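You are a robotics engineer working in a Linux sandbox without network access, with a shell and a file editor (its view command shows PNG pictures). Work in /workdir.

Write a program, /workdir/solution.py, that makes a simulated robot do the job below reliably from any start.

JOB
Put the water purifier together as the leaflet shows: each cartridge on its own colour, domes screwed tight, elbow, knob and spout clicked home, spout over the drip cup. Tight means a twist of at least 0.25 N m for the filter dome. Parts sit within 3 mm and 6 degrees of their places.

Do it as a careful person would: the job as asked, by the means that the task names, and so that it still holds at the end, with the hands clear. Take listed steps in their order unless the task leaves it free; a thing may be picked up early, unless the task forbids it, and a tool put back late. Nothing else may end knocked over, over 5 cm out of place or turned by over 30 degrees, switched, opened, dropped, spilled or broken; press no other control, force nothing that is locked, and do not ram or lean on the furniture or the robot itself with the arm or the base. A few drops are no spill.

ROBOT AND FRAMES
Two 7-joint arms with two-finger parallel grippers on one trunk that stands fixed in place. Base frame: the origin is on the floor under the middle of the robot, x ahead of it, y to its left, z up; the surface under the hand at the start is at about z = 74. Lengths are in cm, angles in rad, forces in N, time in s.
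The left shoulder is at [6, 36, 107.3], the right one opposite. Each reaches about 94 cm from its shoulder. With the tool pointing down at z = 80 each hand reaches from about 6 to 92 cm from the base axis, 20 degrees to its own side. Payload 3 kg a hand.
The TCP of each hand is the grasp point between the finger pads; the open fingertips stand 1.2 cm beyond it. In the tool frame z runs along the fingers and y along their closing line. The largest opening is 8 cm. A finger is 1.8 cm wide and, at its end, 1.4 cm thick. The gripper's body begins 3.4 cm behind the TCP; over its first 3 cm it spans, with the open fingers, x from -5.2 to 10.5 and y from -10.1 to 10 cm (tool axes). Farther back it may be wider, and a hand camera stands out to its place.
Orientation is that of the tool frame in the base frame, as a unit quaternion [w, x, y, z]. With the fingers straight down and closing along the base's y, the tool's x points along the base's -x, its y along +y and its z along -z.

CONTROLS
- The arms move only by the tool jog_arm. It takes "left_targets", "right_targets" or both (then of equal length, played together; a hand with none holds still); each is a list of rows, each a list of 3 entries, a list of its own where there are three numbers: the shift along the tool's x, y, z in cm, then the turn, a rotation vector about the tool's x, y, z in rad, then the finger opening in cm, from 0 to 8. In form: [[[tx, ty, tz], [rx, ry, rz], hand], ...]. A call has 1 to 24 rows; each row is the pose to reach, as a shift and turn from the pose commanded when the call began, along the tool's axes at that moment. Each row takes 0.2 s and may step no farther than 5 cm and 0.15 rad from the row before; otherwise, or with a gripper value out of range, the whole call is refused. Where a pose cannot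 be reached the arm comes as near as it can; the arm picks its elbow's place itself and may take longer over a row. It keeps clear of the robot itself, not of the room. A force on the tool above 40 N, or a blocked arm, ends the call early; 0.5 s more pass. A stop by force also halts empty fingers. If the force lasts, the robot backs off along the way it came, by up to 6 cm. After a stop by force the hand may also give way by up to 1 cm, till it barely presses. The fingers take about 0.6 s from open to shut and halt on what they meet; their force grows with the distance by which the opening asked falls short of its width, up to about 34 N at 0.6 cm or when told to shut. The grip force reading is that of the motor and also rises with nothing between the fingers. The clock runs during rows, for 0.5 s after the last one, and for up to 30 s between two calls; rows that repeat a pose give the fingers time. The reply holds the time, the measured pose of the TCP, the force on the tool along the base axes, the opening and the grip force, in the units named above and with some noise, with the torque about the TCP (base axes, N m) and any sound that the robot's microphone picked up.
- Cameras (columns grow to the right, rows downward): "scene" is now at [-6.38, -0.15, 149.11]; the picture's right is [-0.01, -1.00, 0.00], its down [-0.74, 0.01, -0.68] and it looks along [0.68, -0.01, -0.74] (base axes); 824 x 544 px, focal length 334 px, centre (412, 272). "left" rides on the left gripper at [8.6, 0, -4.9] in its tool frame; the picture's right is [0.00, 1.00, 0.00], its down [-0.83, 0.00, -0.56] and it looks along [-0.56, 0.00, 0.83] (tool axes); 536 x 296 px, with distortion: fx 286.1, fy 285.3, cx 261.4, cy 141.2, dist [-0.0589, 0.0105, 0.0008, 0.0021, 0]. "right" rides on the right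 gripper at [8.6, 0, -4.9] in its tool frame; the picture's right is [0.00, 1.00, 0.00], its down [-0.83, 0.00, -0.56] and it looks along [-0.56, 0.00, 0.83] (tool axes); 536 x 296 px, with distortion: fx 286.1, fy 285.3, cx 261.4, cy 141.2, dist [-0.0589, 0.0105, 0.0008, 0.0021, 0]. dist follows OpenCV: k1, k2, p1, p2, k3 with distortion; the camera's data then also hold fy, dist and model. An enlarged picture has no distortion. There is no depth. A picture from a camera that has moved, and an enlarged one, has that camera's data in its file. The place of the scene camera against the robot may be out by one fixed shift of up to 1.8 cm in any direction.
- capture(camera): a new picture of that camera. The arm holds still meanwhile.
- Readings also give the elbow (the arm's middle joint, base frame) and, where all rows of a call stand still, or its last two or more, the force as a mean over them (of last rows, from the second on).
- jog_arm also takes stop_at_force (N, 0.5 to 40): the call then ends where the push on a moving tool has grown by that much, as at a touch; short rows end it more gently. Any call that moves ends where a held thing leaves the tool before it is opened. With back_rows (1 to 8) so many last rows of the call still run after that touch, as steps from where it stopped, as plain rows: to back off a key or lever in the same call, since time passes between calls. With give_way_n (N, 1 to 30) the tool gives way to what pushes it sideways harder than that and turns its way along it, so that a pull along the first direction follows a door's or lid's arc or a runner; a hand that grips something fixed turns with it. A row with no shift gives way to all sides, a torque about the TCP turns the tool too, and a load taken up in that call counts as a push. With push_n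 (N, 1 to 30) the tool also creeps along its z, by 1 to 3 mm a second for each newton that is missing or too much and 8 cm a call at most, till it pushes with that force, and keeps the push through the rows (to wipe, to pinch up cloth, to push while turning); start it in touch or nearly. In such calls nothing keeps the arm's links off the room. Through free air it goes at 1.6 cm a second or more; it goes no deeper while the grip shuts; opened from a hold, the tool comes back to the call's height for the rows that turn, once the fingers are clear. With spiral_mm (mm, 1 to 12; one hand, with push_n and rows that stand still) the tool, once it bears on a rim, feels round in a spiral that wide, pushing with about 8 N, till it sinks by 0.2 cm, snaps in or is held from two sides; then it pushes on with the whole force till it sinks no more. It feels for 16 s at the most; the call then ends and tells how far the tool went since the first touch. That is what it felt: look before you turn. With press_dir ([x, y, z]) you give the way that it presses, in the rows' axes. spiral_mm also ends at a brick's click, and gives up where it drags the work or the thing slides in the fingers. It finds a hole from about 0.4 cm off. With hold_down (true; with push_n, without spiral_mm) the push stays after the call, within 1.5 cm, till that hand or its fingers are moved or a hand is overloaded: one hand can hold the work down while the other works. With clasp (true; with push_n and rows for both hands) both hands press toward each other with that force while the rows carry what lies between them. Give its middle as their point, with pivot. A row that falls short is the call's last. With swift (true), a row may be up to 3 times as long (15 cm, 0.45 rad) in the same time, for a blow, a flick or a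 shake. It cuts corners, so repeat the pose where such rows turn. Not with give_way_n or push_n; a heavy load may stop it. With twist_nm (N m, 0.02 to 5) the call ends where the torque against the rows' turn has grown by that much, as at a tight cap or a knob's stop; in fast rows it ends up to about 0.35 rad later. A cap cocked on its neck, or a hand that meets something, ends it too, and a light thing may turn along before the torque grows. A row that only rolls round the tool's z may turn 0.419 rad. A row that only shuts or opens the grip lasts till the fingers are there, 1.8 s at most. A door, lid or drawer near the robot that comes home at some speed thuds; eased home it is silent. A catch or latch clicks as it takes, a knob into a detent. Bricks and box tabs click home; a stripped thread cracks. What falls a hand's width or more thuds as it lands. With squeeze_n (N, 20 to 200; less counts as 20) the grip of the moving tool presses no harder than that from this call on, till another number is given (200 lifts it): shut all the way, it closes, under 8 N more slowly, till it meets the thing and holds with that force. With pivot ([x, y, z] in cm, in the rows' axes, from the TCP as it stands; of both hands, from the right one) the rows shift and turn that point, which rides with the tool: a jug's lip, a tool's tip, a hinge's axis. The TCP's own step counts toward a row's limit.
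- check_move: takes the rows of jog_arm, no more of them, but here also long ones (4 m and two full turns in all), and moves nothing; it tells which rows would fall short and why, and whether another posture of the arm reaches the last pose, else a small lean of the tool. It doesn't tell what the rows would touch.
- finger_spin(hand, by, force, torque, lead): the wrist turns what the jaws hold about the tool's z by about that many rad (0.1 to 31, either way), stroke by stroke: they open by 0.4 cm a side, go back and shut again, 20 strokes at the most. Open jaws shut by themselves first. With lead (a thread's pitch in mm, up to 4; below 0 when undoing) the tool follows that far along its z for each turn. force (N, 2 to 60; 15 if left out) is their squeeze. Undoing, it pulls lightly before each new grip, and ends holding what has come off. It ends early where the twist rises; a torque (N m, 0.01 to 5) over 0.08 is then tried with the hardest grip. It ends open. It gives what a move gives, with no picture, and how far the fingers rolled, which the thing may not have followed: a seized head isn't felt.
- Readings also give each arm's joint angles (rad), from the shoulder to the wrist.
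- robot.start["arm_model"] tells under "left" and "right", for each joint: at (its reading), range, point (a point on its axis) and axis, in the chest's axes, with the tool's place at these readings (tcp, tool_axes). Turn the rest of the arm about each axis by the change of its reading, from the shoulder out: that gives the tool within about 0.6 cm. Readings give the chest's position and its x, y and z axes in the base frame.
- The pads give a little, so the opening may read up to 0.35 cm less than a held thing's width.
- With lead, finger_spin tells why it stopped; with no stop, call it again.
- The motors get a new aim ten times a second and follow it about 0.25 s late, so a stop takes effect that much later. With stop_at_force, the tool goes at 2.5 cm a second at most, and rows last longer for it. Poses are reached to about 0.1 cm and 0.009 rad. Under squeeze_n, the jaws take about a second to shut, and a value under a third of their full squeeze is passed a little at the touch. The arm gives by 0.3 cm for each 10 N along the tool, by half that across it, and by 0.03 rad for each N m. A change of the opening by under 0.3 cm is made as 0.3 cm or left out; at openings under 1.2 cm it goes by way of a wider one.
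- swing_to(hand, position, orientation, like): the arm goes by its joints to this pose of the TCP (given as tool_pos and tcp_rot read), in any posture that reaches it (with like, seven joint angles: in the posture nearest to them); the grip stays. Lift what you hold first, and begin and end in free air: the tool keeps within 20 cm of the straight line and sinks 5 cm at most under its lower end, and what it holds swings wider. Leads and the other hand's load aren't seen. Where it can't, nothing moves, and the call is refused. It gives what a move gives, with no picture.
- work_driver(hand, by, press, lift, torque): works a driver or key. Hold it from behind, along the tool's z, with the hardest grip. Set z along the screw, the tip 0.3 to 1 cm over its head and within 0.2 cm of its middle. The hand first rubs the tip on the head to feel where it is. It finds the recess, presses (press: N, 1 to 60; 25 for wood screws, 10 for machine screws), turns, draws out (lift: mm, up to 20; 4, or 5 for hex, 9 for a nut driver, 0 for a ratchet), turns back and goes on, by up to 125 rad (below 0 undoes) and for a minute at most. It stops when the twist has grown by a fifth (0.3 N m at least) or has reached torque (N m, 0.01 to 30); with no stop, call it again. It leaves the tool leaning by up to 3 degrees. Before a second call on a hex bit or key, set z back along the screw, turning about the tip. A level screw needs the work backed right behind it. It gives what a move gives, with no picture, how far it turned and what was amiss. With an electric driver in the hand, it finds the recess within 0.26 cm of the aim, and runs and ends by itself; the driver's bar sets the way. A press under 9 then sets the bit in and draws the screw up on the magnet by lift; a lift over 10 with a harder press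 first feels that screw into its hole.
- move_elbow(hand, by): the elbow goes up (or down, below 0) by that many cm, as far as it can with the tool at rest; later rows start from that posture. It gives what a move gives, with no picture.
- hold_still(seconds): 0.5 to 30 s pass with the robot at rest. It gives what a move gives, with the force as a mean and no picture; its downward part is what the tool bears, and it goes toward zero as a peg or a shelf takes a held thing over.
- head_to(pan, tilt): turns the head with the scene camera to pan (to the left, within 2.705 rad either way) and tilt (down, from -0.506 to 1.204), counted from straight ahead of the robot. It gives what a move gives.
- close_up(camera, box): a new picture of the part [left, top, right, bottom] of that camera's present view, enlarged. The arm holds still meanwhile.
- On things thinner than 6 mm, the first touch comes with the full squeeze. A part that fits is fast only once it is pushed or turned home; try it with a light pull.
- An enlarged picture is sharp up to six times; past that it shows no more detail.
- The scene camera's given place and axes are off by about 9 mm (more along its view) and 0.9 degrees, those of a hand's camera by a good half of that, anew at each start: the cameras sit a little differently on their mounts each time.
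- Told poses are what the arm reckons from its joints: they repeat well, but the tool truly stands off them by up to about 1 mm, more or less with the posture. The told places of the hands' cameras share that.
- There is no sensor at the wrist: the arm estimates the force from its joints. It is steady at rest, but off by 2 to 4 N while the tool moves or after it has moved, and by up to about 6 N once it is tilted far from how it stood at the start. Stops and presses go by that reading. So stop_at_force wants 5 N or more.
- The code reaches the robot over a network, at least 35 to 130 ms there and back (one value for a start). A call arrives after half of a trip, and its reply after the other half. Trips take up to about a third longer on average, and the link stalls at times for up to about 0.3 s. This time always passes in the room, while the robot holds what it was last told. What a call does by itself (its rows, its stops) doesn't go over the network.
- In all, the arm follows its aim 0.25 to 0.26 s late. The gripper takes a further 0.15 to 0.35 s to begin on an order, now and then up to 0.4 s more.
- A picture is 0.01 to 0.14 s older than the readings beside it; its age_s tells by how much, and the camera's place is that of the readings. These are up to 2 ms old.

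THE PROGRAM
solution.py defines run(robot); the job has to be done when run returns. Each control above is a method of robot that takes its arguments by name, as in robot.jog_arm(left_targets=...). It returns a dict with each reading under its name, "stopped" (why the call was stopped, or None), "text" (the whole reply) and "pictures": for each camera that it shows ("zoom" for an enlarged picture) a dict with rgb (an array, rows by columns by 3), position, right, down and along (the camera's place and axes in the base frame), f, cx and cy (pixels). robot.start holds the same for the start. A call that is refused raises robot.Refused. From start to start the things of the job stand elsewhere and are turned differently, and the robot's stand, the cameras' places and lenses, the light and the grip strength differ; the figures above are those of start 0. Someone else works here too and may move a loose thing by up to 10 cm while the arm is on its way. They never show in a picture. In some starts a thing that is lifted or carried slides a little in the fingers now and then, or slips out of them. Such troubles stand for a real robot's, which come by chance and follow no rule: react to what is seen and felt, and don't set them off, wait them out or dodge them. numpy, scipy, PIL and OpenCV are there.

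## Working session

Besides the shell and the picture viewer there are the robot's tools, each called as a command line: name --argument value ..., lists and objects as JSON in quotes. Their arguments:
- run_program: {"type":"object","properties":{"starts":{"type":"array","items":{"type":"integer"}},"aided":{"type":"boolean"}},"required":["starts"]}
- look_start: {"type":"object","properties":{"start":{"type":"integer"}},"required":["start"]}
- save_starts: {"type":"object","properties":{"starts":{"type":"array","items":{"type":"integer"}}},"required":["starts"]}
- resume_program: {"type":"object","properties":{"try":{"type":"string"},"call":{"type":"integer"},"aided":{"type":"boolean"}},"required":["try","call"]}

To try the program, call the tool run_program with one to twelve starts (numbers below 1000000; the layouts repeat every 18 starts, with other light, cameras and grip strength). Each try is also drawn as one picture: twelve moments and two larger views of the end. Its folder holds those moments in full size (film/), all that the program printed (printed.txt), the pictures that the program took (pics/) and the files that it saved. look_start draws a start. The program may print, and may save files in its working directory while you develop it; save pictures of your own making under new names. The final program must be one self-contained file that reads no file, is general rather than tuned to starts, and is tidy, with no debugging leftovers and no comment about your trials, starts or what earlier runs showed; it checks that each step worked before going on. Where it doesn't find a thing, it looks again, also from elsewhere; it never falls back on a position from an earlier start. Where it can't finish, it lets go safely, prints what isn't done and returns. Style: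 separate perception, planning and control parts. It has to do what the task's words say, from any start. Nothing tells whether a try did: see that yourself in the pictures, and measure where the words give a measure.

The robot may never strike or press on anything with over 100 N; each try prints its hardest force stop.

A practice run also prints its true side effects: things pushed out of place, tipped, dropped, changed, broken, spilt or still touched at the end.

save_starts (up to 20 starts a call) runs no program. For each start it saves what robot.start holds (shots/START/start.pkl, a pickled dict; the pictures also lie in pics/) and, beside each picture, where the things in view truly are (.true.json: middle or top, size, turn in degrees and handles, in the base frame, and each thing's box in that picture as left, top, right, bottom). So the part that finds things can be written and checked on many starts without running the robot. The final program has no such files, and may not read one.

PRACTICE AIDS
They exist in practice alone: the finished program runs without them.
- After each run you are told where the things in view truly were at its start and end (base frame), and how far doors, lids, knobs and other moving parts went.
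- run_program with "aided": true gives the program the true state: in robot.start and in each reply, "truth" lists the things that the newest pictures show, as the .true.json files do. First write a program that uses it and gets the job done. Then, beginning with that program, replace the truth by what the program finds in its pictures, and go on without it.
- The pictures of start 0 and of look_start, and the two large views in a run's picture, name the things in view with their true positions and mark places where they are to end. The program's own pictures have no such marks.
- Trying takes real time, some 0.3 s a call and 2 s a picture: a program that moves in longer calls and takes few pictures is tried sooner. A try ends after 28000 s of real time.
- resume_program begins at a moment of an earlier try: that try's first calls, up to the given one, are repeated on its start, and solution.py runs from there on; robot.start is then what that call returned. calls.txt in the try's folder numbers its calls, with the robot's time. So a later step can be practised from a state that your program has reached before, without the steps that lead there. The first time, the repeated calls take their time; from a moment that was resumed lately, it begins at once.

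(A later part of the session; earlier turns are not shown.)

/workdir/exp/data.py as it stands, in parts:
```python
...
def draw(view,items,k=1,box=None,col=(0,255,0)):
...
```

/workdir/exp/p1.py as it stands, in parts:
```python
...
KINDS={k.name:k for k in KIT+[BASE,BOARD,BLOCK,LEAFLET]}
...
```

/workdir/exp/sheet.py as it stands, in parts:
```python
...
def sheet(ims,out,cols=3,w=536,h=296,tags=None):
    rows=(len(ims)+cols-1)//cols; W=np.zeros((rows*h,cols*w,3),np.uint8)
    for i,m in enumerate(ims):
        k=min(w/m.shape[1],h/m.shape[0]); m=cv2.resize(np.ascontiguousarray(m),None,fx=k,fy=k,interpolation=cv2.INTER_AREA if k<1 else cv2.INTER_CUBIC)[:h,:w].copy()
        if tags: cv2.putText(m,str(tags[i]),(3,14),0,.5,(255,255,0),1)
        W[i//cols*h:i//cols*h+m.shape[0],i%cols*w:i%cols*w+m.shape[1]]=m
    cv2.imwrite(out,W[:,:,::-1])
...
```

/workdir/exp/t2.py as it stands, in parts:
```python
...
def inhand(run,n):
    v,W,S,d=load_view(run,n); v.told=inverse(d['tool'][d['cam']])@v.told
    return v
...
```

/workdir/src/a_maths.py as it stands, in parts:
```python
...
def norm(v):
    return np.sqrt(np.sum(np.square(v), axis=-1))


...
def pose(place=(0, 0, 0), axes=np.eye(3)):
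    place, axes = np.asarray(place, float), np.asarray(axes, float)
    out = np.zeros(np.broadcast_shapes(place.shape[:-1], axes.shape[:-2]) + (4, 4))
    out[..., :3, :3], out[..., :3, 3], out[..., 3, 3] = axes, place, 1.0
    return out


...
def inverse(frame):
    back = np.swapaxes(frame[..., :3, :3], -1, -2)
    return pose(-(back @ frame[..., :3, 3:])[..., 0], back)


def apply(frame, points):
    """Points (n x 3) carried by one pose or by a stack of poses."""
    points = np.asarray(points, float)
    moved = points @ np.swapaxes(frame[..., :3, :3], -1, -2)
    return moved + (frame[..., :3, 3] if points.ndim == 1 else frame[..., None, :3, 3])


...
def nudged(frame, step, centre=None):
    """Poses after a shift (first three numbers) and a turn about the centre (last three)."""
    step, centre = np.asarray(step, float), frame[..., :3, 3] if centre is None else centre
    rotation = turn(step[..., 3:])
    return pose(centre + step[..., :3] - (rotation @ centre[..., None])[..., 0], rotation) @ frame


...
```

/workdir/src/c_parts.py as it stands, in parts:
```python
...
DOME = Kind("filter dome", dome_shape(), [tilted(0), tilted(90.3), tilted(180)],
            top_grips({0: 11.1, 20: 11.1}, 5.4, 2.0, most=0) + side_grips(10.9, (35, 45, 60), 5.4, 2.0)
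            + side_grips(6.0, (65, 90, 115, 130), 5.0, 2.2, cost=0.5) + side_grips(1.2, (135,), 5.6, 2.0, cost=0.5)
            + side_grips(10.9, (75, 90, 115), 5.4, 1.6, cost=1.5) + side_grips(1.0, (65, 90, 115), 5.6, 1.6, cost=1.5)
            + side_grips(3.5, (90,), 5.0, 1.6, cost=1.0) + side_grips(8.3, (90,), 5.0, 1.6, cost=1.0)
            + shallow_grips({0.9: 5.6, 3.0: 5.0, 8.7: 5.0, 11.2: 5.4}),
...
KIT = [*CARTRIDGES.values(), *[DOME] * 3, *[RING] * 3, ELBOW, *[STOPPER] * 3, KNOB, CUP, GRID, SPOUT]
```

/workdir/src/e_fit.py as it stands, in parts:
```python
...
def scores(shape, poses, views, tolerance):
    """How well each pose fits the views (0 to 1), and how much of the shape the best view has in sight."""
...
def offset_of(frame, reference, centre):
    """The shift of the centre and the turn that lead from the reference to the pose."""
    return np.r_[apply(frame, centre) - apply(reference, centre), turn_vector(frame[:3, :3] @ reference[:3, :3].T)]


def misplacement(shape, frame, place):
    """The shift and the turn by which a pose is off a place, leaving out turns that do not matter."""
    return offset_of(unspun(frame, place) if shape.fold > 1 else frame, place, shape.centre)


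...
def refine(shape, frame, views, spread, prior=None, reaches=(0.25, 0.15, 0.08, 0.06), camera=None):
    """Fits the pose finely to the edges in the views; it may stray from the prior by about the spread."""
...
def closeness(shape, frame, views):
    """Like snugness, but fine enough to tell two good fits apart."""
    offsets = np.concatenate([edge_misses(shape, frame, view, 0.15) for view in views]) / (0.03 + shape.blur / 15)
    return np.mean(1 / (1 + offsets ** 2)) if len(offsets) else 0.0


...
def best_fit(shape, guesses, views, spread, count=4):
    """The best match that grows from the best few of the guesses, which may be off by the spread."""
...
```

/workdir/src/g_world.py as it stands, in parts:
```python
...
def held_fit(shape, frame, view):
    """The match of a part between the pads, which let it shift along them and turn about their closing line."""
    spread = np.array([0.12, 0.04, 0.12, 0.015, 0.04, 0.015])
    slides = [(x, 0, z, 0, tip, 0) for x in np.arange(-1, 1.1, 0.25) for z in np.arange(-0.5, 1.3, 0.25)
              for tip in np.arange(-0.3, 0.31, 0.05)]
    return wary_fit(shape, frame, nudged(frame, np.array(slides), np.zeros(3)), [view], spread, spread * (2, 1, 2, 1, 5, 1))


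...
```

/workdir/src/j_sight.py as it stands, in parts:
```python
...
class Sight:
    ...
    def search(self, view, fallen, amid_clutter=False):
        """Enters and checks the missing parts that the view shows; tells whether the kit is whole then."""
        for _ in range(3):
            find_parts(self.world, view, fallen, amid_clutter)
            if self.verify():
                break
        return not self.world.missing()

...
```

View /workdir/pics/s.png

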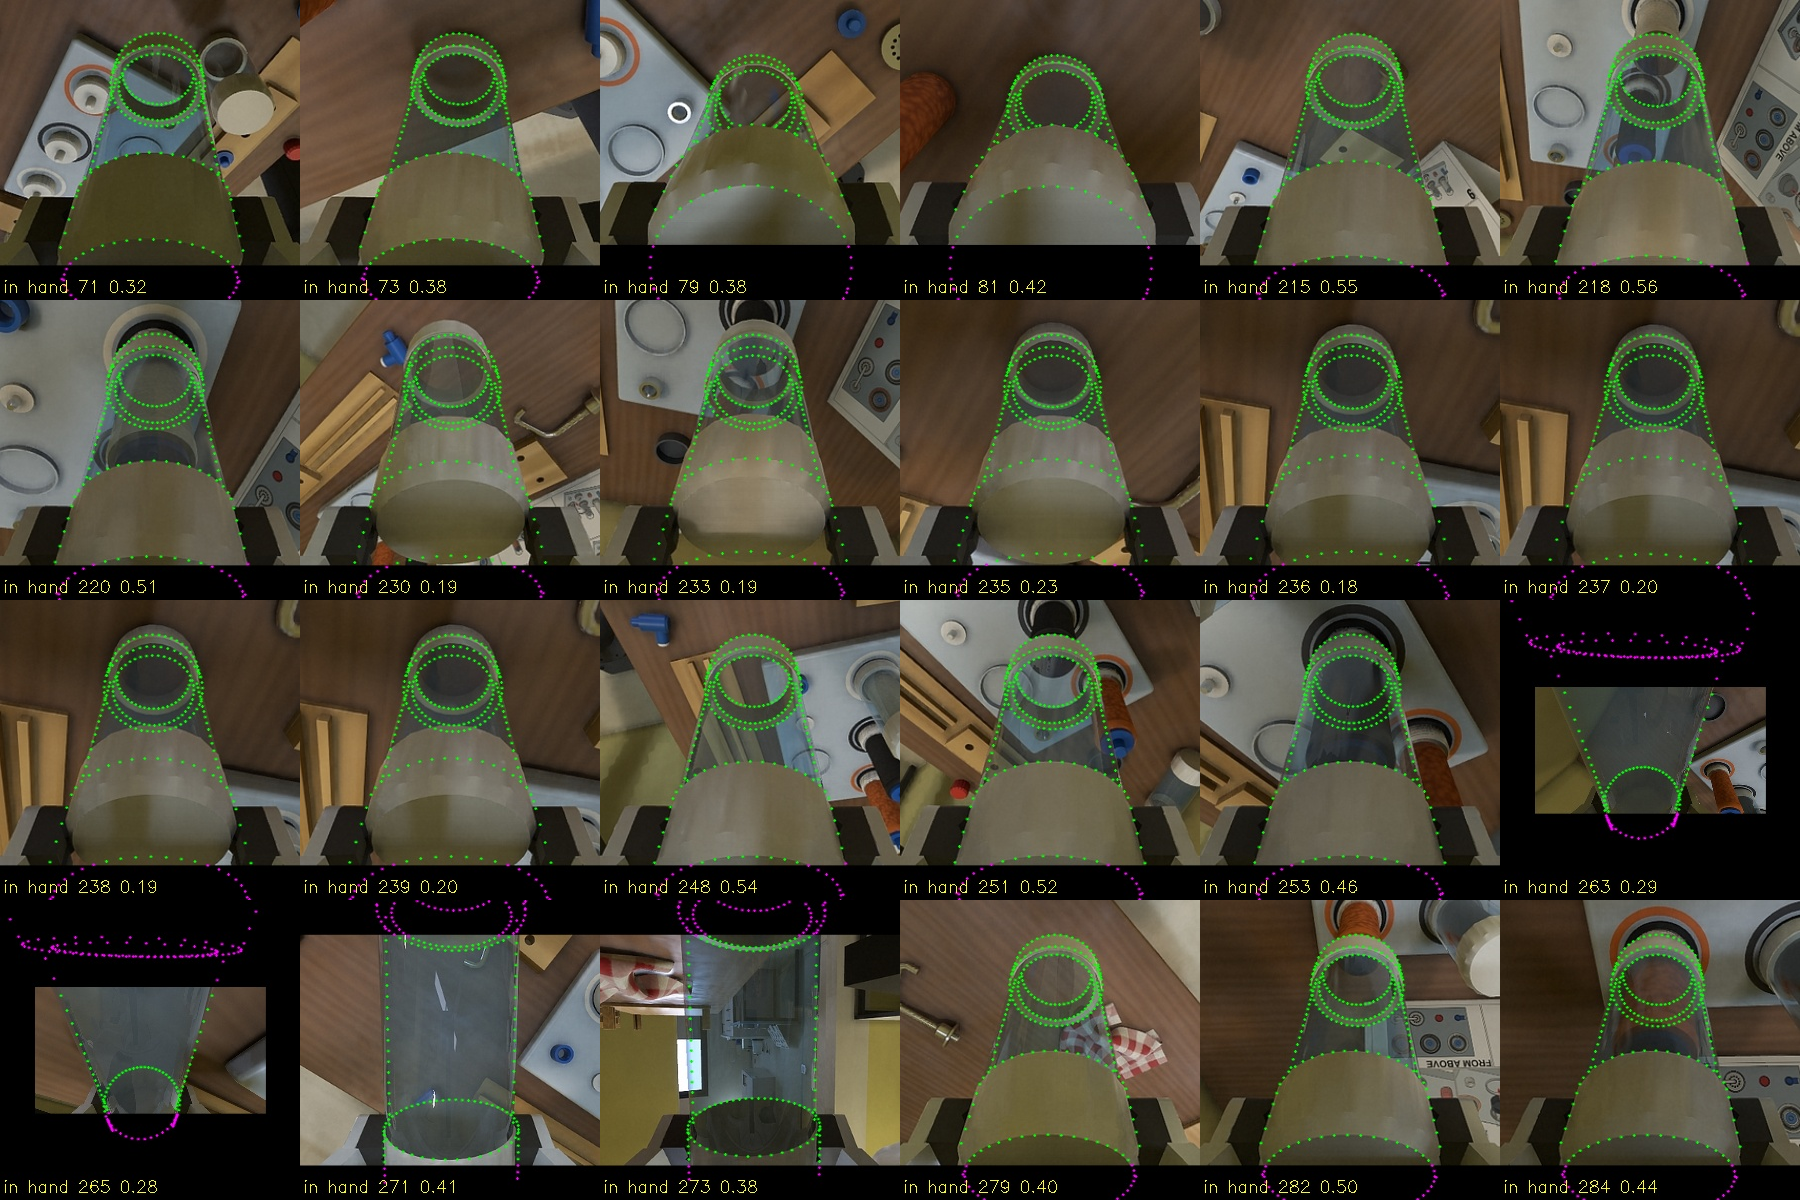

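```bash
cd /workdir && grep -h "in hand" runs/03[4-9]*/log.txt runs/04*/log.txt | awk '{for(i=1;i<=NF;i++) if($i ~ /^sn[01]/){sn=substr($i,3); k=$(i-3); sc=$(i-2)}; n[k]++; if(sn<0.55)a[k]++; if(sn<0.65)b[k]++; if(sc<0.28)c[k]++} END{for(k in n) print k,n[k],"sn<.55",a[k]+0,"sn<.65",b[k]+0,"score<.28",c[k]+0}'; grep "in hand" runs/03[4-9]*/log.txt runs/04*/log.txt | grep "sn0.[0-5]" | cut -c6-190 | head -40; cat exp/t2.py | head -20; grep -n "DOME" src/c_parts.py
```

```text
grid 65 sn<.55 1 sn<.65 1 score<.28 0
cartridge 215 sn<.55 0 sn<.65 2 score<.28 0
ring 207 sn<.55 2 sn<.65 5 score<.28 0
stopper 221 sn<.55 1 sn<.65 5 score<.28 6
spout 133 sn<.55 0 sn<.65 0 score<.28 0
cup 73 sn<.55 2 sn<.65 7 score<.28 1
knob 71 sn<.55 0 sn<.65 1 score<.28 0
elbow 167 sn<.55 0 sn<.65 0 score<.28 1
dome 532 sn<.55 31 sn<.65 141 score<.28 120
034_start54/log.txt:1187 in hand #187 filter dome 0.40 sh0.88 sn0.58 e4897576 [0.1, -0.02, 4.9] tilt 180 moved [0.02, -0.02, 0.02, 0.02, 0.17, 0.0]
034_start54/log.txt:1573 in hand #202 filter dome 0.29 sh0.88 sn0.58 e3897547 [0.01, -0.01, 4.86] tilt 180 moved [-0.0, 0.02, -0.02, 0.05, -0.24, 0.0]
034_start55/log.txt:1337 in hand #199 filter dome 0.44 sh0.54 sn0.55 e8898878 [4.08, -0.03, 2.44] tilt 120 moved [0.01, -0.03, 0.09, 0.13, -0.35, -0.22]
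034_start55/log.txt:1440 in hand #212 filter dome 0.34 sh0.90 sn0.58 e5797648 [-0.05, -0.02, 4.92] tilt 180 moved [0.02, 0.0, 0.03, 0.02, -0.14, 0.0]
034_start55/log.txt:2543 in hand #278 filter dome 0.31 sh0.90 sn0.57 e4887548 [-0.01, -0.06, 4.88] tilt 179 moved [-0.02, -0.02, -0.01, -0.21, -0.18, 0.0]
035_start72/log.txt:1083 in hand #192 filter dome 0.45 sh0.90 sn0.54 e5898477 [0.06, 0.06, 4.91] tilt 180 moved [0.02, -0.0, 0.04, 0.03, -0.09, -0.0]
035_start72/log.txt:1922 in hand #217 filter dome 0.38 sh0.68 sn0.52 e9785069 [-3.96, 0.01, 2.31] tilt 119 moved [0.11, 0.01, -0.04, 0.29, -0.76, 0.51]
035_start76/log.txt:1121 in hand #187 filter dome 0.37 sh0.59 sn0.58 e7905678 [-2.56, -0.0, 0.02] tilt 90 moved [0.14, -0.0, 0.02, 0.0, -0.11, -0.47]
035_start76/log.txt:1289 in hand #208 filter dome 0.32 sh0.79 sn0.54 e4797558 [0.05, 0.02, 4.86] tilt 180 moved [0.0, 0.01, -0.01, -0.14, -0.2, -0.0]
035_start76/log.txt:2647 in hand #286 filter dome 0.25 sh0.72 sn0.58 e4907547 [0.04, -0.01, 4.83] tilt 180 moved [0.01, -0.02, 0.01, -0.03, -0.23, 0.0]
035_start81/log.txt:1780 in hand #222 filter dome 0.41 sh0.55 sn0.58 e7857978 [4.0, 0.03, 2.4] tilt 120 moved [-0.07, 0.03, 0.05, -0.17, 0.31, 0.29]
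035_start81/log.txt:1882 in hand #235 filter dome 0.31 sh0.88 sn0.59 e4896547 [-0.12, -0.02, 4.84] tilt 180 moved [-0.02, -0.01, -0.03, 0.05, -0.07, -0.0]
035_start81/log.txt:2358 in hand #253 filter dome 0.32 sh0.47 sn0.52 e8769368 [4.14, 0.01, 2.39] tilt 120 moved [0.06, 0.01, 0.04, 0.25, 0.3, -0.43]
035_start83/log.txt: 339 in hand #55 filter dome 0.37 sh0.41 sn0.55 e6707789 [4.81, -0.02, 2.15] tilt 66 moved [0.1, -0.02, -0.05, -0.09, 1.43, 0.21]
035_start83/log.txt:1090 in hand #191 filter dome 0.32 sh0.82 sn0.55 e6895648 [0.1, -0.03, 4.8] tilt 180 moved [0.04, -0.02, 0.01, 0.11, 0.1, -0.0]
035_start83/log.txt:1438 in hand #206 filter dome 0.28 sh0.85 sn0.57 e4996447 [-0.01, -0.06, 4.94] tilt 180 moved [0.02, -0.02, -0.0, 0.12, 0.17, -0.0]
035_start87/log.txt: 994 in hand #171 filter dome 0.30 sh0.84 sn0.50 e4797447 [0.0, 0.03, 4.89] tilt 180 moved [-0.05, 0.0, -0.04, 0.05, -0.22, -0.0]
035_start87/log.txt:1361 in hand #183 filter dome 0.40 sh0.54 sn0.08 e4099899 [-4.02, 0.01, 2.35] tilt 119 moved [0.07, -0.01, -0.03, -0.12, -0.34, -0.21]
035_start87/log.txt:2008 in hand #224 filter dome 0.17 sh0.51 sn0.44 e9004729 [-3.98, -0.01, 2.31] tilt 120 moved [0.09, -0.01, -0.04, -0.09, -0.36, -0.16]
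035_start87/log.txt:2030 in hand #226 filter dome 0.38 sh0.51 sn0.36 e9005899 [-3.91, 0.01, 2.27] tilt 119 moved [0.07, 0.01, -0.05, 0.28, -0.21, 0.5]
035_start87/log.txt:2103 in hand #237 filter dome 0.28 sh0.82 sn0.57 e4996548 [-0.03, 0.01, 4.9] tilt 180 moved [-0.02, 0.0, -0.03, -0.01, -0.22, -0.0]
036_start91/log.txt:1504 in hand #220 filter dome 0.33 sh0.82 sn0.59 e5798548 [0.02, 0.01, 4.97] tilt 180 moved [0.03, 0.02, -0.02, -0.07, 0.14, 0.0]
036_start91/log.txt:2048 in hand #251 filter dome 0.23 sh0.72 sn0.57 e3807547 [0.05, -0.03, 4.86] tilt 180 moved [0.05, -0.03, 0.03, 0.12, -0.17, 0.0]
036_start92/log.txt:2247 in hand #248 filter dome 0.26 sh0.72 sn0.55 e5907547 [-0.07, -0.0, 4.89] tilt 180 moved [-0.02, -0.01, -0.02, 0.15, -0.11, 0.0]
036_start98/log.txt:2281 in hand #266 filter dome 0.41 sh0.88 sn0.56 e4787577 [0.05, -0.02, 4.86] tilt 180 moved [-0.01, -0.02, 0.01, 0.04, -0.15, 0.0]
037_start84/log.txt:2288 in hand #209 filter dome 0.32 sh0.56 sn0.58 e3868369 [4.15, -0.03, 2.39] tilt 119 moved [0.08, -0.03, 0.04, 0.26, 1.24, -0.48]
037_start85/log.txt:1381 in hand #205 filter dome 0.27 sh0.72 sn0.57 e5707647 [-0.03, 0.04, 4.81] tilt 180 moved [-0.01, 0.01, -0.03, 0.05, -0.13, -0.0]
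037_start85/log.txt:1903 in hand #225 filter dome 0.45 sh0.47 sn0.52 e9909999 [-4.05, 0.01, 2.33] tilt 120 moved [-0.27, -0.0, 0.14, -0.08, 0.66, -0.13]
037_start85/log.txt:1996 in hand #236 filter dome 0.26 sh0.72 sn0.55 e4906558 [0.09, 0.05, 4.92] tilt 180 moved [0.04, 0.01, -0.01, 0.33, -0.13, -0.0]
037_start85/log.txt:2629 in hand #267 filter dome 0.27 sh0.72 sn0.54 e4906557 [-0.04, 0.06, 4.83] tilt 179 moved [-0.01, 0.0, -0.03, 0.21, -0.01, -0.0]
037_start86/log.txt:1507 in hand #188 filter dome 0.16 sh0.85 sn0.38 e5305359 [-0.01, 0.02, 4.89] tilt 179 moved [-0.01, 0.02, -0.01, -0.1, 0.5, 0.0]
037_start86/log.txt:1517 in hand #191 filter dome 0.16 sh0.85 sn0.39 e4205549 [0.03, 0.01, 4.91] tilt 179 moved [0.03, 0.01, 0.01, 0.16, 1.11, -0.0]
037_start86/log.txt:1537 in hand #193 filter dome 0.13 sh0.85 sn0.38 e4204348 [0.06, 0.02, 4.92] tilt 179 moved [0.06, 0.02, 0.02, -0.34, 0.91, 0.0]
037_start86/log.txt:2722 in hand #255 filter dome 0.34 sh0.85 sn0.59 e4997557 [0.02, 0.01, 4.88] tilt 179 moved [0.02, 0.0, -0.02, -0.08, -0.1, 0.0]
037_start88/log.txt:2515 in hand #225 filter dome 0.38 sh0.50 sn0.57 e8767878 [4.13, -0.02, 2.37] tilt 120 moved [0.06, -0.02, 0.02, 0.24, 0.36, -0.42]
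037_start99/log.txt:2186 in hand #235 filter dome 0.30 sh0.65 sn0.53 e5667659 [3.3, 0.01, 3.41] tilt 136 moved [-0.02, 0.01, 0.08, 0.0, -0.62, -0.0]
037_start99/log.txt:2773 in hand #271 filter dome 0.26 sh0.90 sn0.57 e5897538 [0.15, 0.01, 4.93] tilt 179 moved [0.01, 0.01, -0.01, 0.02, 0.02, -0.0]
040_start109/log.txt: 457 in hand #69 sealing ring 0.40 sh0.70 sn0.38 e5695687 [0.19, 2.54, 1.04] tilt 177 moved [0.19, -0.01, 0.03, 0.0, -3.16, -0.0]
040_start109/log.txt: 466 in hand #72 sealing ring 0.42 sh0.65 sn0.43 e8676688 [-0.23, 2.51, 0.94] tilt 172 moved [-0.23, -0.04, -0.07, -0.39, -7.57, -0.06]
040_start109/log.txt: 882 in hand #142 stopper 0.48 sh0.65 sn0.53 e8577989 [-0.54, -0.07, 1.54] tilt 160 moved [0.04, -0.07, -0.03, -0.19, 0.46, -0.07]
from p1 import *
def inhand(run,n):
    v,W,S,d=load_view(run,n); v.told=inverse(d['tool'][d['cam']])@v.told
    return v
def ev(sh,T,v):
    e=evidence(sh,T[None],v,.1); return ''.join(str(min(9,int(10*x))) for x in e[0,0]/(e[1,0]+1e-9))
if __name__=='__main__':
    sh=STOPPER.shape; T0=inverse(STOPPER.grips[0].frame); ims=[]
    for n in (125,128):
        v=inhand('028_start68',n); sp=np.array([0.12, 0.04, 0.12, 0.015, 0.04, 0.015])
        for nm,T in (('nom',T0),('near',refine(sh,T0,[v],sp)),('held',held_fit(sh,T0,v).pose)):
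            print(n,nm,'%.2f'%judged(sh,T,[v]).score,'%.2f'%snugness(sh,T,[v]),ev(sh,T,v),offset_of(T,T0,sh.centre)*[1,1,1,57,57,57],v.table_tone)
            ims.append(draw(v,[(sh,T)]))
    sheet(ims,'/workdir/pics/s.png',3,536,294)
14:CARTRIDGE_HEIGHT, DOME_HEIGHT, CUP_HEIGHT, GRID_STEP = 8.5, 12.4, 1.8, 0.6
15:DOME_SINK = 1.3                           # how far a dome goes down its neck
78:    shape.lathe([(0, 9.86), (2.71, 9.86), (2.71, 12.0), (2.41, DOME_HEIGHT), (0, DOME_HEIGHT)], "white", soft=(2,))
79:    return shape.finish(cylinder(2.77, 0, DOME_HEIGHT))
255:DOME = Kind("filter dome", dome_shape(), [tilted(0), tilted(90.3), tilted(180)],
274:KIT = [*CARTRIDGES.values(), *[DOME] * 3, *[RING] * 3, ELBOW, *[STOPPER] * 3, KNOB, CUP, GRID, SPOUT]
```

```bash
cd /workdir && ./exp/t <<'EOF'
from t2 import *
print({k.name:round(k.shape.size,1) for k in KIT})
sh=DOME.shape; T=inverse(DOME.grips[0].frame)
spread = np.array([0.12, 0.04, 0.12, 0.015, 0.04, 0.015])
for run,n in [('041_start134',n) for n in (215,220,230,233,235,237,248)]+[('037_start86',n) for n in (188,191,193)]:
    v=inhand(run,n); out=[]
    for z in np.arange(0,3.3,.25):
        E=pose((0,0,z))@T; F=refine(sh,E,[v],spread); out.append('%.1f:%.2f/%.2f'%(offset_of(F,T,sh.centre)[2],closeness(sh,F,[v]),scores(sh,E[None],[v],.15)[0][0]))
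    print(n,' '.join(out))
EOF
grep "in hand" runs/04*/log.txt | grep "sn0.[0-4]" | cut -c6-190 | head -40
```

```text
{'white cartridge': np.float64(4.6), 'black cartridge': np.float64(4.6), 'orange cartridge': np.float64(4.6), 'filter dome': np.float64(6.8), 'sealing ring': np.float64(2.8), 'hose elbow': np.float64(3.0), 'stopper': np.float64(1.5), 'knob': np.float64(1.8), 'drip cup': np.float64(2.8), 'drip grid': np.float64(2.7), 'spout': np.float64(7.2)}
215 -0.0:0.72/0.53 0.1:0.57/0.25 0.4:0.39/0.24 0.7:0.32/0.20 1.0:0.30/0.20 1.3:0.31/0.16 1.5:0.32/0.17 1.7:0.28/0.14 2.0:0.27/0.11 2.3:0.22/0.11 2.5:0.25/0.10 2.7:0.28/0.13 3.0:0.26/0.12 3.2:0.23/0.12
220 -0.0:0.54/0.48 0.2:0.37/0.24 0.5:0.31/0.23 0.7:0.32/0.21 1.0:0.31/0.21 1.3:0.30/0.21 1.5:0.35/0.18 1.8:0.31/0.14 2.0:0.32/0.15 2.3:0.30/0.17 2.5:0.30/0.17 2.8:0.33/0.21 3.0:0.35/0.20 3.2:0.30/0.17
230 -0.0:0.36/0.18 0.2:0.31/0.16 0.5:0.33/0.16 0.7:0.34/0.14 1.0:0.28/0.16 1.3:0.33/0.20 1.5:0.34/0.20 1.8:0.30/0.15 2.0:0.35/0.27 2.2:0.36/0.28 2.5:0.29/0.16 2.8:0.32/0.19 3.0:0.30/0.19 3.2:0.27/0.17
233 -0.0:0.32/0.19 0.3:0.38/0.16 0.5:0.39/0.28 0.7:0.34/0.21 1.0:0.33/0.19 1.2:0.30/0.22 1.5:0.33/0.18 1.7:0.32/0.18 2.1:0.66/0.25 2.2:0.64/0.41 2.4:0.40/0.26 2.7:0.37/0.34 2.9:0.33/0.34 3.3:0.30/0.31
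235 0.1:0.42/0.23 0.2:0.43/0.20 0.5:0.36/0.24 0.7:0.29/0.21 1.0:0.29/0.23 1.3:0.35/0.24 1.6:0.42/0.26 1.9:0.50/0.24 2.1:0.71/0.31 2.1:0.69/0.41 2.4:0.40/0.21 2.7:0.32/0.18 3.0:0.31/0.24 3.3:0.33/0.21
237 -0.0:0.35/0.19 0.2:0.37/0.23 0.5:0.38/0.25 0.7:0.37/0.23 1.1:0.45/0.24 1.4:0.70/0.27 1.5:0.71/0.47 1.5:0.64/0.28 1.9:0.39/0.17 2.3:0.35/0.23 2.5:0.35/0.22 2.8:0.35/0.20 3.0:0.35/0.25 3.2:0.32/0.21
248 0.0:0.60/0.45 0.1:0.51/0.22 0.5:0.32/0.21 0.7:0.29/0.19 1.0:0.26/0.17 1.3:0.31/0.17 1.5:0.30/0.15 1.7:0.30/0.14 2.0:0.28/0.11 2.3:0.24/0.11 2.5:0.25/0.13 2.8:0.25/0.18 3.0:0.22/0.13 3.2:0.22/0.13
188 0.0:0.35/0.16 0.3:0.33/0.18 0.6:0.38/0.19 0.7:0.40/0.32 0.9:0.32/0.16 1.3:0.33/0.14 1.5:0.27/0.11 1.7:0.28/0.10 2.0:0.27/0.09 2.3:0.27/0.08 2.5:0.26/0.07 2.8:0.25/0.08 3.0:0.24/0.09 3.3:0.25/0.10
191 0.0:0.33/0.15 0.2:0.32/0.15 0.5:0.35/0.17 0.7:0.37/0.30 0.9:0.39/0.14 1.3:0.29/0.14 1.5:0.29/0.11 1.7:0.30/0.10 2.0:0.29/0.09 2.3:0.26/0.09 2.5:0.26/0.08 2.8:0.27/0.11 3.0:0.25/0.11 3.2:0.26/0.12
193 0.0:0.34/0.12 0.2:0.36/0.14 0.5:0.34/0.14 0.7:0.41/0.29 1.0:0.30/0.16 1.2:0.26/0.15 1.5:0.33/0.11 1.7:0.31/0.10 2.0:0.29/0.09 2.3:0.28/0.09 2.5:0.29/0.09 2.7:0.30/0.12 3.0:0.30/0.12 3.3:0.24/0.11
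040_start109/log.txt: 457 in hand #69 sealing ring 0.40 sh0.70 sn0.38 e5695687 [0.19, 2.54, 1.04] tilt 177 moved [0.19, -0.01, 0.03, 0.0, -3.16, -0.0]
040_start109/log.txt: 466 in hand #72 sealing ring 0.42 sh0.65 sn0.43 e8676688 [-0.23, 2.51, 0.94] tilt 172 moved [-0.23, -0.04, -0.07, -0.39, -7.57, -0.06]
040_start109/log.txt:2778 in hand #264 filter dome 0.08 sh0.91 sn0.49 e0013148 [0.02, -0.03, 4.84] tilt 179 moved [0.02, 0.0, -0.04, -0.17, -0.38, -0.0]
040_start109/log.txt:5159 in hand #447 drip cup 0.47 sh1.00 sn0.48 e6577877 [0.45, -0.01, 0.84] tilt 177 moved [0.45, -0.01, -0.21, 0.02, 3.04, -0.0]
040_start109/log.txt:5188 in hand #452 drip cup 0.41 sh1.00 sn0.49 e6577891 [0.4, -0.03, 0.84] tilt 175 moved [-0.02, -0.02, 0.01, -0.23, 2.18, 0.02]
041_start109/log.txt:3106 in hand #265 filter dome 0.13 sh0.75 sn0.34 e1112179 [3.25, 0.01, 3.29] tilt 135 moved [-0.07, 0.01, -0.04, -0.11, -0.13, 0.11]
041_start109/log.txt:3123 in hand #267 filter dome 0.15 sh0.75 sn0.40 e0292158 [3.31, -0.0, 3.36] tilt 137 moved [-0.02, -0.0, 0.03, -0.15, -1.66, 0.14]
041_start134/log.txt:2238 in hand #230 filter dome 0.19 sh0.84 sn0.43 e3222467 [0.02, -0.01, 4.9] tilt 180 moved [0.02, -0.01, 0.0, 0.32, 0.1, -0.0]
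041_start134/log.txt:2253 in hand #233 filter dome 0.19 sh0.85 sn0.42 e4313367 [-0.0, -0.01, 4.89] tilt 179 moved [-0.02, 0.01, -0.01, -0.28, -0.75, -0.0]
041_start134/log.txt:2301 in hand #235 filter dome 0.23 sh0.85 sn0.32 e4303479 [0.03, -0.02, 4.89] tilt 179 moved [0.03, -0.01, 0.0, 0.23, 0.21, 0.0]
041_start134/log.txt:2336 in hand #236 filter dome 0.18 sh0.85 sn0.46 e5103578 [0.17, -0.01, 4.69] tilt 178 moved [0.17, -0.01, -0.2, 0.18, -1.14, 0.01]
041_start134/log.txt:2345 in hand #237 filter dome 0.20 sh0.84 sn0.44 e5203579 [0.19, -0.01, 4.65] tilt 178 moved [0.02, 0.01, -0.04, -0.09, 0.01, -0.0]
041_start134/log.txt:2355 in hand #238 filter dome 0.19 sh0.81 sn0.45 e5102579 [0.19, -0.0, 4.62] tilt 178 moved [0.01, 0.01, -0.03, 0.13, 0.12, 0.0]
041_start134/log.txt:2366 in hand #239 filter dome 0.20 sh0.80 sn0.44 e5103579 [0.19, -0.0, 4.6] tilt 178 moved [-0.0, -0.0, -0.02, -0.07, -0.04, -0.0]
```

```bash
cd /workdir && grep -B14 "in hand #265" runs/041_start109/log.txt | grep PLAN | cut -c1-150; ./exp/t <<'EOF'
from t2 import *
sh=DOME.shape; ims=[]
for run,n,g in [('041_start134',230,0),('041_start134',233,0),('037_start86',188,0),('037_start86',191,0),('040_start109',264,0),('041_start109',265,None),('041_start109',267,None)]:
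    if g is None: g=min(range(len(DOME.grips)),key=lambda i:norm(apply(inverse(DOME.grips[i].frame),sh.centre)-(3.3,0,3.33)))
    T=inverse(DOME.grips[g].frame); v=inhand(run,n)
    slides=[(x,0,z,0,tip,0) for x in np.arange(-2,2.1,.25) for z in np.arange(-.5,3.1,.25) for tip in np.arange(-.3,.31,.05)]
    m=best_fit(sh,nudged(T,np.array(slides),np.zeros(3)),[v],(.2,.2,.2,.04,.04,.04))
    print(n,g,'%.2f %.2f'%(m.score,closeness(sh,m.pose,[v])),(misplacement(sh,m.pose,T)*[1,1,1,57,57,57]).round(2),'%.2f'%closeness(sh,held_fit(sh,T,v).pose,[v]))
    ims.append(draw(v,[(sh,m.pose)]))
sheet(ims,'/workdir/pics/s.png',3,536,294)
EOF
```

```text
3083 PLAN filter dome | filter dome 5.8 right grip 6 lean 46 carry ([40.1, -0.4, 74.0], None) clock 1194.2
230 0 0.34 0.72 [ 0.17 -0.19  2.04  1.94  0.64  0.  ] 0.36
233 0 0.32 0.68 [ 0.12  0.05  2.13 -0.43  0.46 -0.  ] 0.32
188 0 0.40 0.63 [-0.12  0.14  0.81 -0.88 -0.28 -0.  ] 0.35
191 0 0.40 0.59 [-0.06  0.16  0.77 -0.9  -0.29  0.  ] 0.33
264 0 0.17 0.48 [ 0.01 -0.13 -0.04 -0.14 -0.03 -0.  ] 0.36
265 6 0.47 0.63 [-1.26 -0.03  1.02  0.01 -1.19 -0.01] 0.34
267 6 0.43 0.57 [-1.28 -0.06  1.02 -0.09 -0.95  0.09] 0.37
```

View /workdir/pics/s.png

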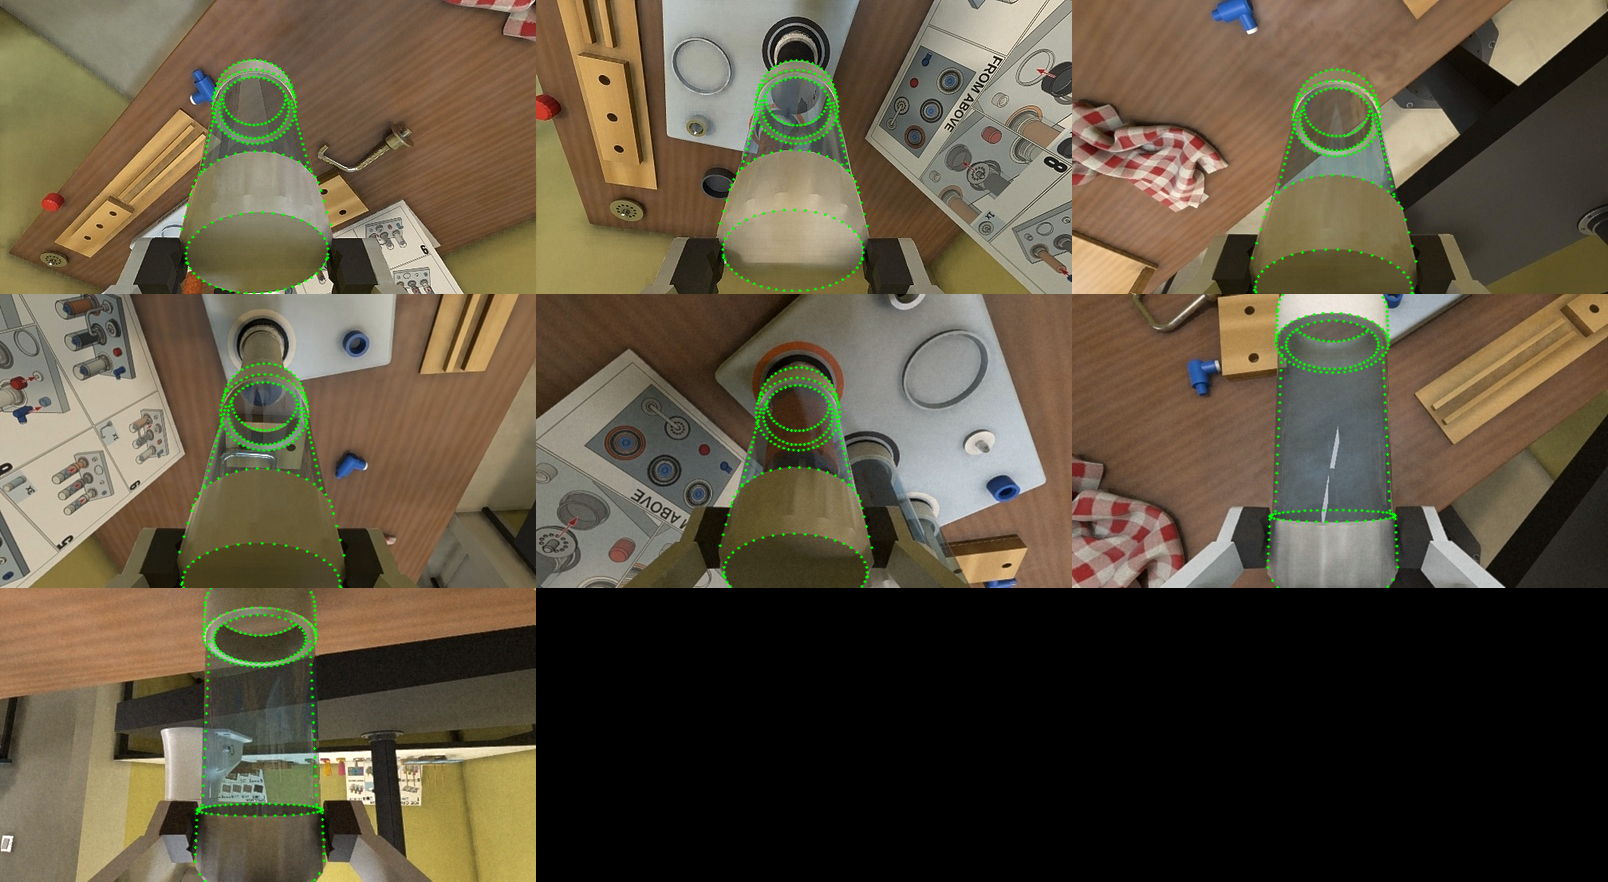

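```bash
cd /workdir && cat > exp/ih2.py <<'EOF'
"second-stage in-hand search on all saved in-hand views (expected = nominal grip)"
from t2 import *
import re
part=int(sys.argv[1]); C=[]
for f in sorted(glob.glob('/workdir/runs/03[4-7]_start*/log.txt')+glob.glob('/workdir/runs/04*_start*/log.txt')):
    run=f.split('/')[-2]; cur=None
    for l in open(f):
        if m:=re.search(r'PLAN .* \| (.*?) [\d.]+ (left|right) grip (\d+) .* (carry|goal|\()',l): cur=(KINDS[m[1]],int(m[3])); k=0
        if (m:=re.search(r'in hand #(\d+) .* (\[.*?\]) tilt (\d+) moved',l)) and cur and cur[1]<len(cur[0].grips):
            T=inverse(cur[0].grips[cur[1]].frame); k+=1
            if k<=2 and norm(apply(T,cur[0].shape.centre)-eval(m[2]))<1.5: C.append((run,int(m[1]),*cur))
R={}
for run,n,kind,gi in C[part::2]:
    v=inhand(run,n); T=inverse(kind.grips[gi].frame); sh=kind.shape
    a=held_fit(sh,T,v); ca=closeness(sh,a.pose,[v]); R.setdefault(kind.name.split()[-1],[]).append(ca)
    if ca<.5:
        r=min(2.5,.5*sh.size)
        slides=[(x,0,z,0,tip,0) for x in np.arange(-r,r+.1,.25) for z in np.arange(-.5,r+.3,.25) for tip in np.arange(-.3,.31,.05)]
        b=best_fit(sh,nudged(T,np.array(slides),np.zeros(3)),[v],(.2,.2,.2,.04,.04,.04)); cb=closeness(sh,b.pose,[v])
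        print(run[:3],run[9:],n,kind.name.split()[-1],gi,'%.2f>%.2f %+.2f'%(ca,cb,cb-ca),'s %.2f>%.2f'%(a.score,b.score),(misplacement(sh,b.pose,a.pose)*[1,1,1,57,57,57]).round(1).tolist(),flush=True)
for k,r in R.items(): print('#',k,len(r),np.percentile(r,[0,2,10,50]).round(2))
EOF
cd exp; (timeout 570 python3 ih2.py 0 > /tmp/ih0.txt 2>&1 & timeout 570 python3 ih2.py 1 > /tmp/ih1.txt 2>&1; wait); grep -h '#' /tmp/ih?.txt; cat /tmp/ih?.txt | grep -v '#' | wc -l; cat /tmp/ih?.txt | grep -v '#' | sort -k7,7gr | head -40
```

```text
# ring 91 [0.49 0.6  0.69 0.74]
# cartridge 103 [0.66 0.67 0.71 0.77]
# stopper 108 [0.65 0.68 0.73 0.79]
# dome 218 [0.32 0.47 0.54 0.63]
# grid 31 [0.39 0.43 0.48 0.63]
# knob 35 [0.56 0.64 0.72 0.79]
# elbow 78 [0.66 0.69 0.75 0.81]
# cup 36 [0.6  0.61 0.65 0.73]
# spout 61 [0.6  0.61 0.64 0.74]
# ring 89 [0.5  0.56 0.68 0.74]
# cartridge 102 [0.58 0.61 0.71 0.78]
# stopper 108 [0.65 0.68 0.72 0.8 ]
# dome 219 [0.34 0.5  0.54 0.63]
# grid 31 [0.4  0.42 0.55 0.62]
# knob 36 [0.59 0.59 0.71 0.77]
# elbow 79 [0.65 0.69 0.75 0.8 ]
# cup 36 [0.57 0.61 0.63 0.73]
# spout 61 [0.56 0.62 0.65 0.72]
22
041 134 230 dome 0 0.36>0.72 +0.36 s 0.18>0.34 [0.1, -0.2, 2.1, 1.6, 0.5, -0.0]
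041 134 233 dome 0 0.32>0.68 +0.36 s 0.20>0.30 [0.1, 0.0, 2.1, -0.4, 1.1, -0.0]
037 85 78 ring 3 0.49>0.83 +0.34 s 0.48>0.59 [-0.1, 0.1, 0.1, -3.4, 1.0, -0.2]
037 86 188 dome 0 0.35>0.64 +0.29 s 0.17>0.40 [-0.1, 0.1, 0.8, -0.9, -0.4, 0.0]
041 109 265 dome 6 0.34>0.63 +0.29 s 0.16>0.47 [-1.2, -0.0, 1.0, 0.2, 0.8, -0.2]
037 86 191 dome 0 0.33>0.59 +0.26 s 0.16>0.40 [-0.1, 0.1, 0.8, -1.1, -1.1, 0.0]
041 109 267 dome 6 0.37>0.63 +0.26 s 0.16>0.43 [-1.2, -0.0, 1.0, 0.1, 0.5, -0.1]
040 109 378 grid 1 0.43>0.68 +0.25 s 0.50>0.56 [0.1, -0.1, -0.0, 0.6, 1.7, 0.1]
040 109 345 grid 3 0.39>0.61 +0.22 s 0.42>0.51 [-0.1, -0.1, 0.1, 0.1, -1.7, 0.0]
040 109 214 dome 11 0.43>0.64 +0.21 s 0.18>0.41 [-0.1, -0.1, 0.2, -0.0, -1.0, -0.5]
040 109 228 dome 0 0.49>0.64 +0.16 s 0.15>0.25 [-0.0, -0.1, 0.0, -0.5, 0.3, -0.0]
040 109 200 dome 0 0.48>0.62 +0.15 s 0.12>0.24 [0.0, -0.1, -0.1, -0.8, 0.4, -0.0]
040 109 231 dome 0 0.49>0.64 +0.15 s 0.12>0.23 [-0.0, -0.1, 0.0, -1.1, 0.0, -0.0]
040 109 342 grid 3 0.46>0.59 +0.13 s 0.52>0.55 [-0.1, -0.1, 0.1, 0.2, -1.5, 0.1]
037 89 230 dome 0 0.48>0.59 +0.11 s 0.19>0.27 [-0.0, -0.0, 0.0, -0.1, 0.2, 0.0]
040 109 465 grid 0 0.48>0.56 +0.08 s 0.46>0.52 [0.2, -0.1, -0.2, -0.6, 0.0, -0.0]
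040 109 360 grid 1 0.40>0.44 +0.04 s 0.38>0.47 [0.7, 0.1, -0.2, -1.6, 14.1, -0.3]
040 109 191 dome 8 0.46>0.49 +0.03 s 0.29>0.37 [-0.6, -0.1, -0.7, -0.3, 13.5, 0.4]
040 109 363 grid 1 0.46>0.50 +0.03 s 0.46>0.46 [-0.7, 0.0, 1.4, -3.1, 15.8, -0.7]
040 109 381 grid 1 0.47>0.50 +0.03 s 0.45>0.46 [0.7, -0.2, 1.5, 2.4, 5.3, 0.5]
040 109 222 dome 8 0.49>0.50 +0.01 s 0.33>0.37 [0.1, -0.2, -0.4, 0.5, 3.7, -1.0]
040 109 262 dome 0 0.49>0.34 -0.16 s 0.13>0.20 [-1.2, 0.1, -0.5, 1.2, 15.3, 0.1]
```

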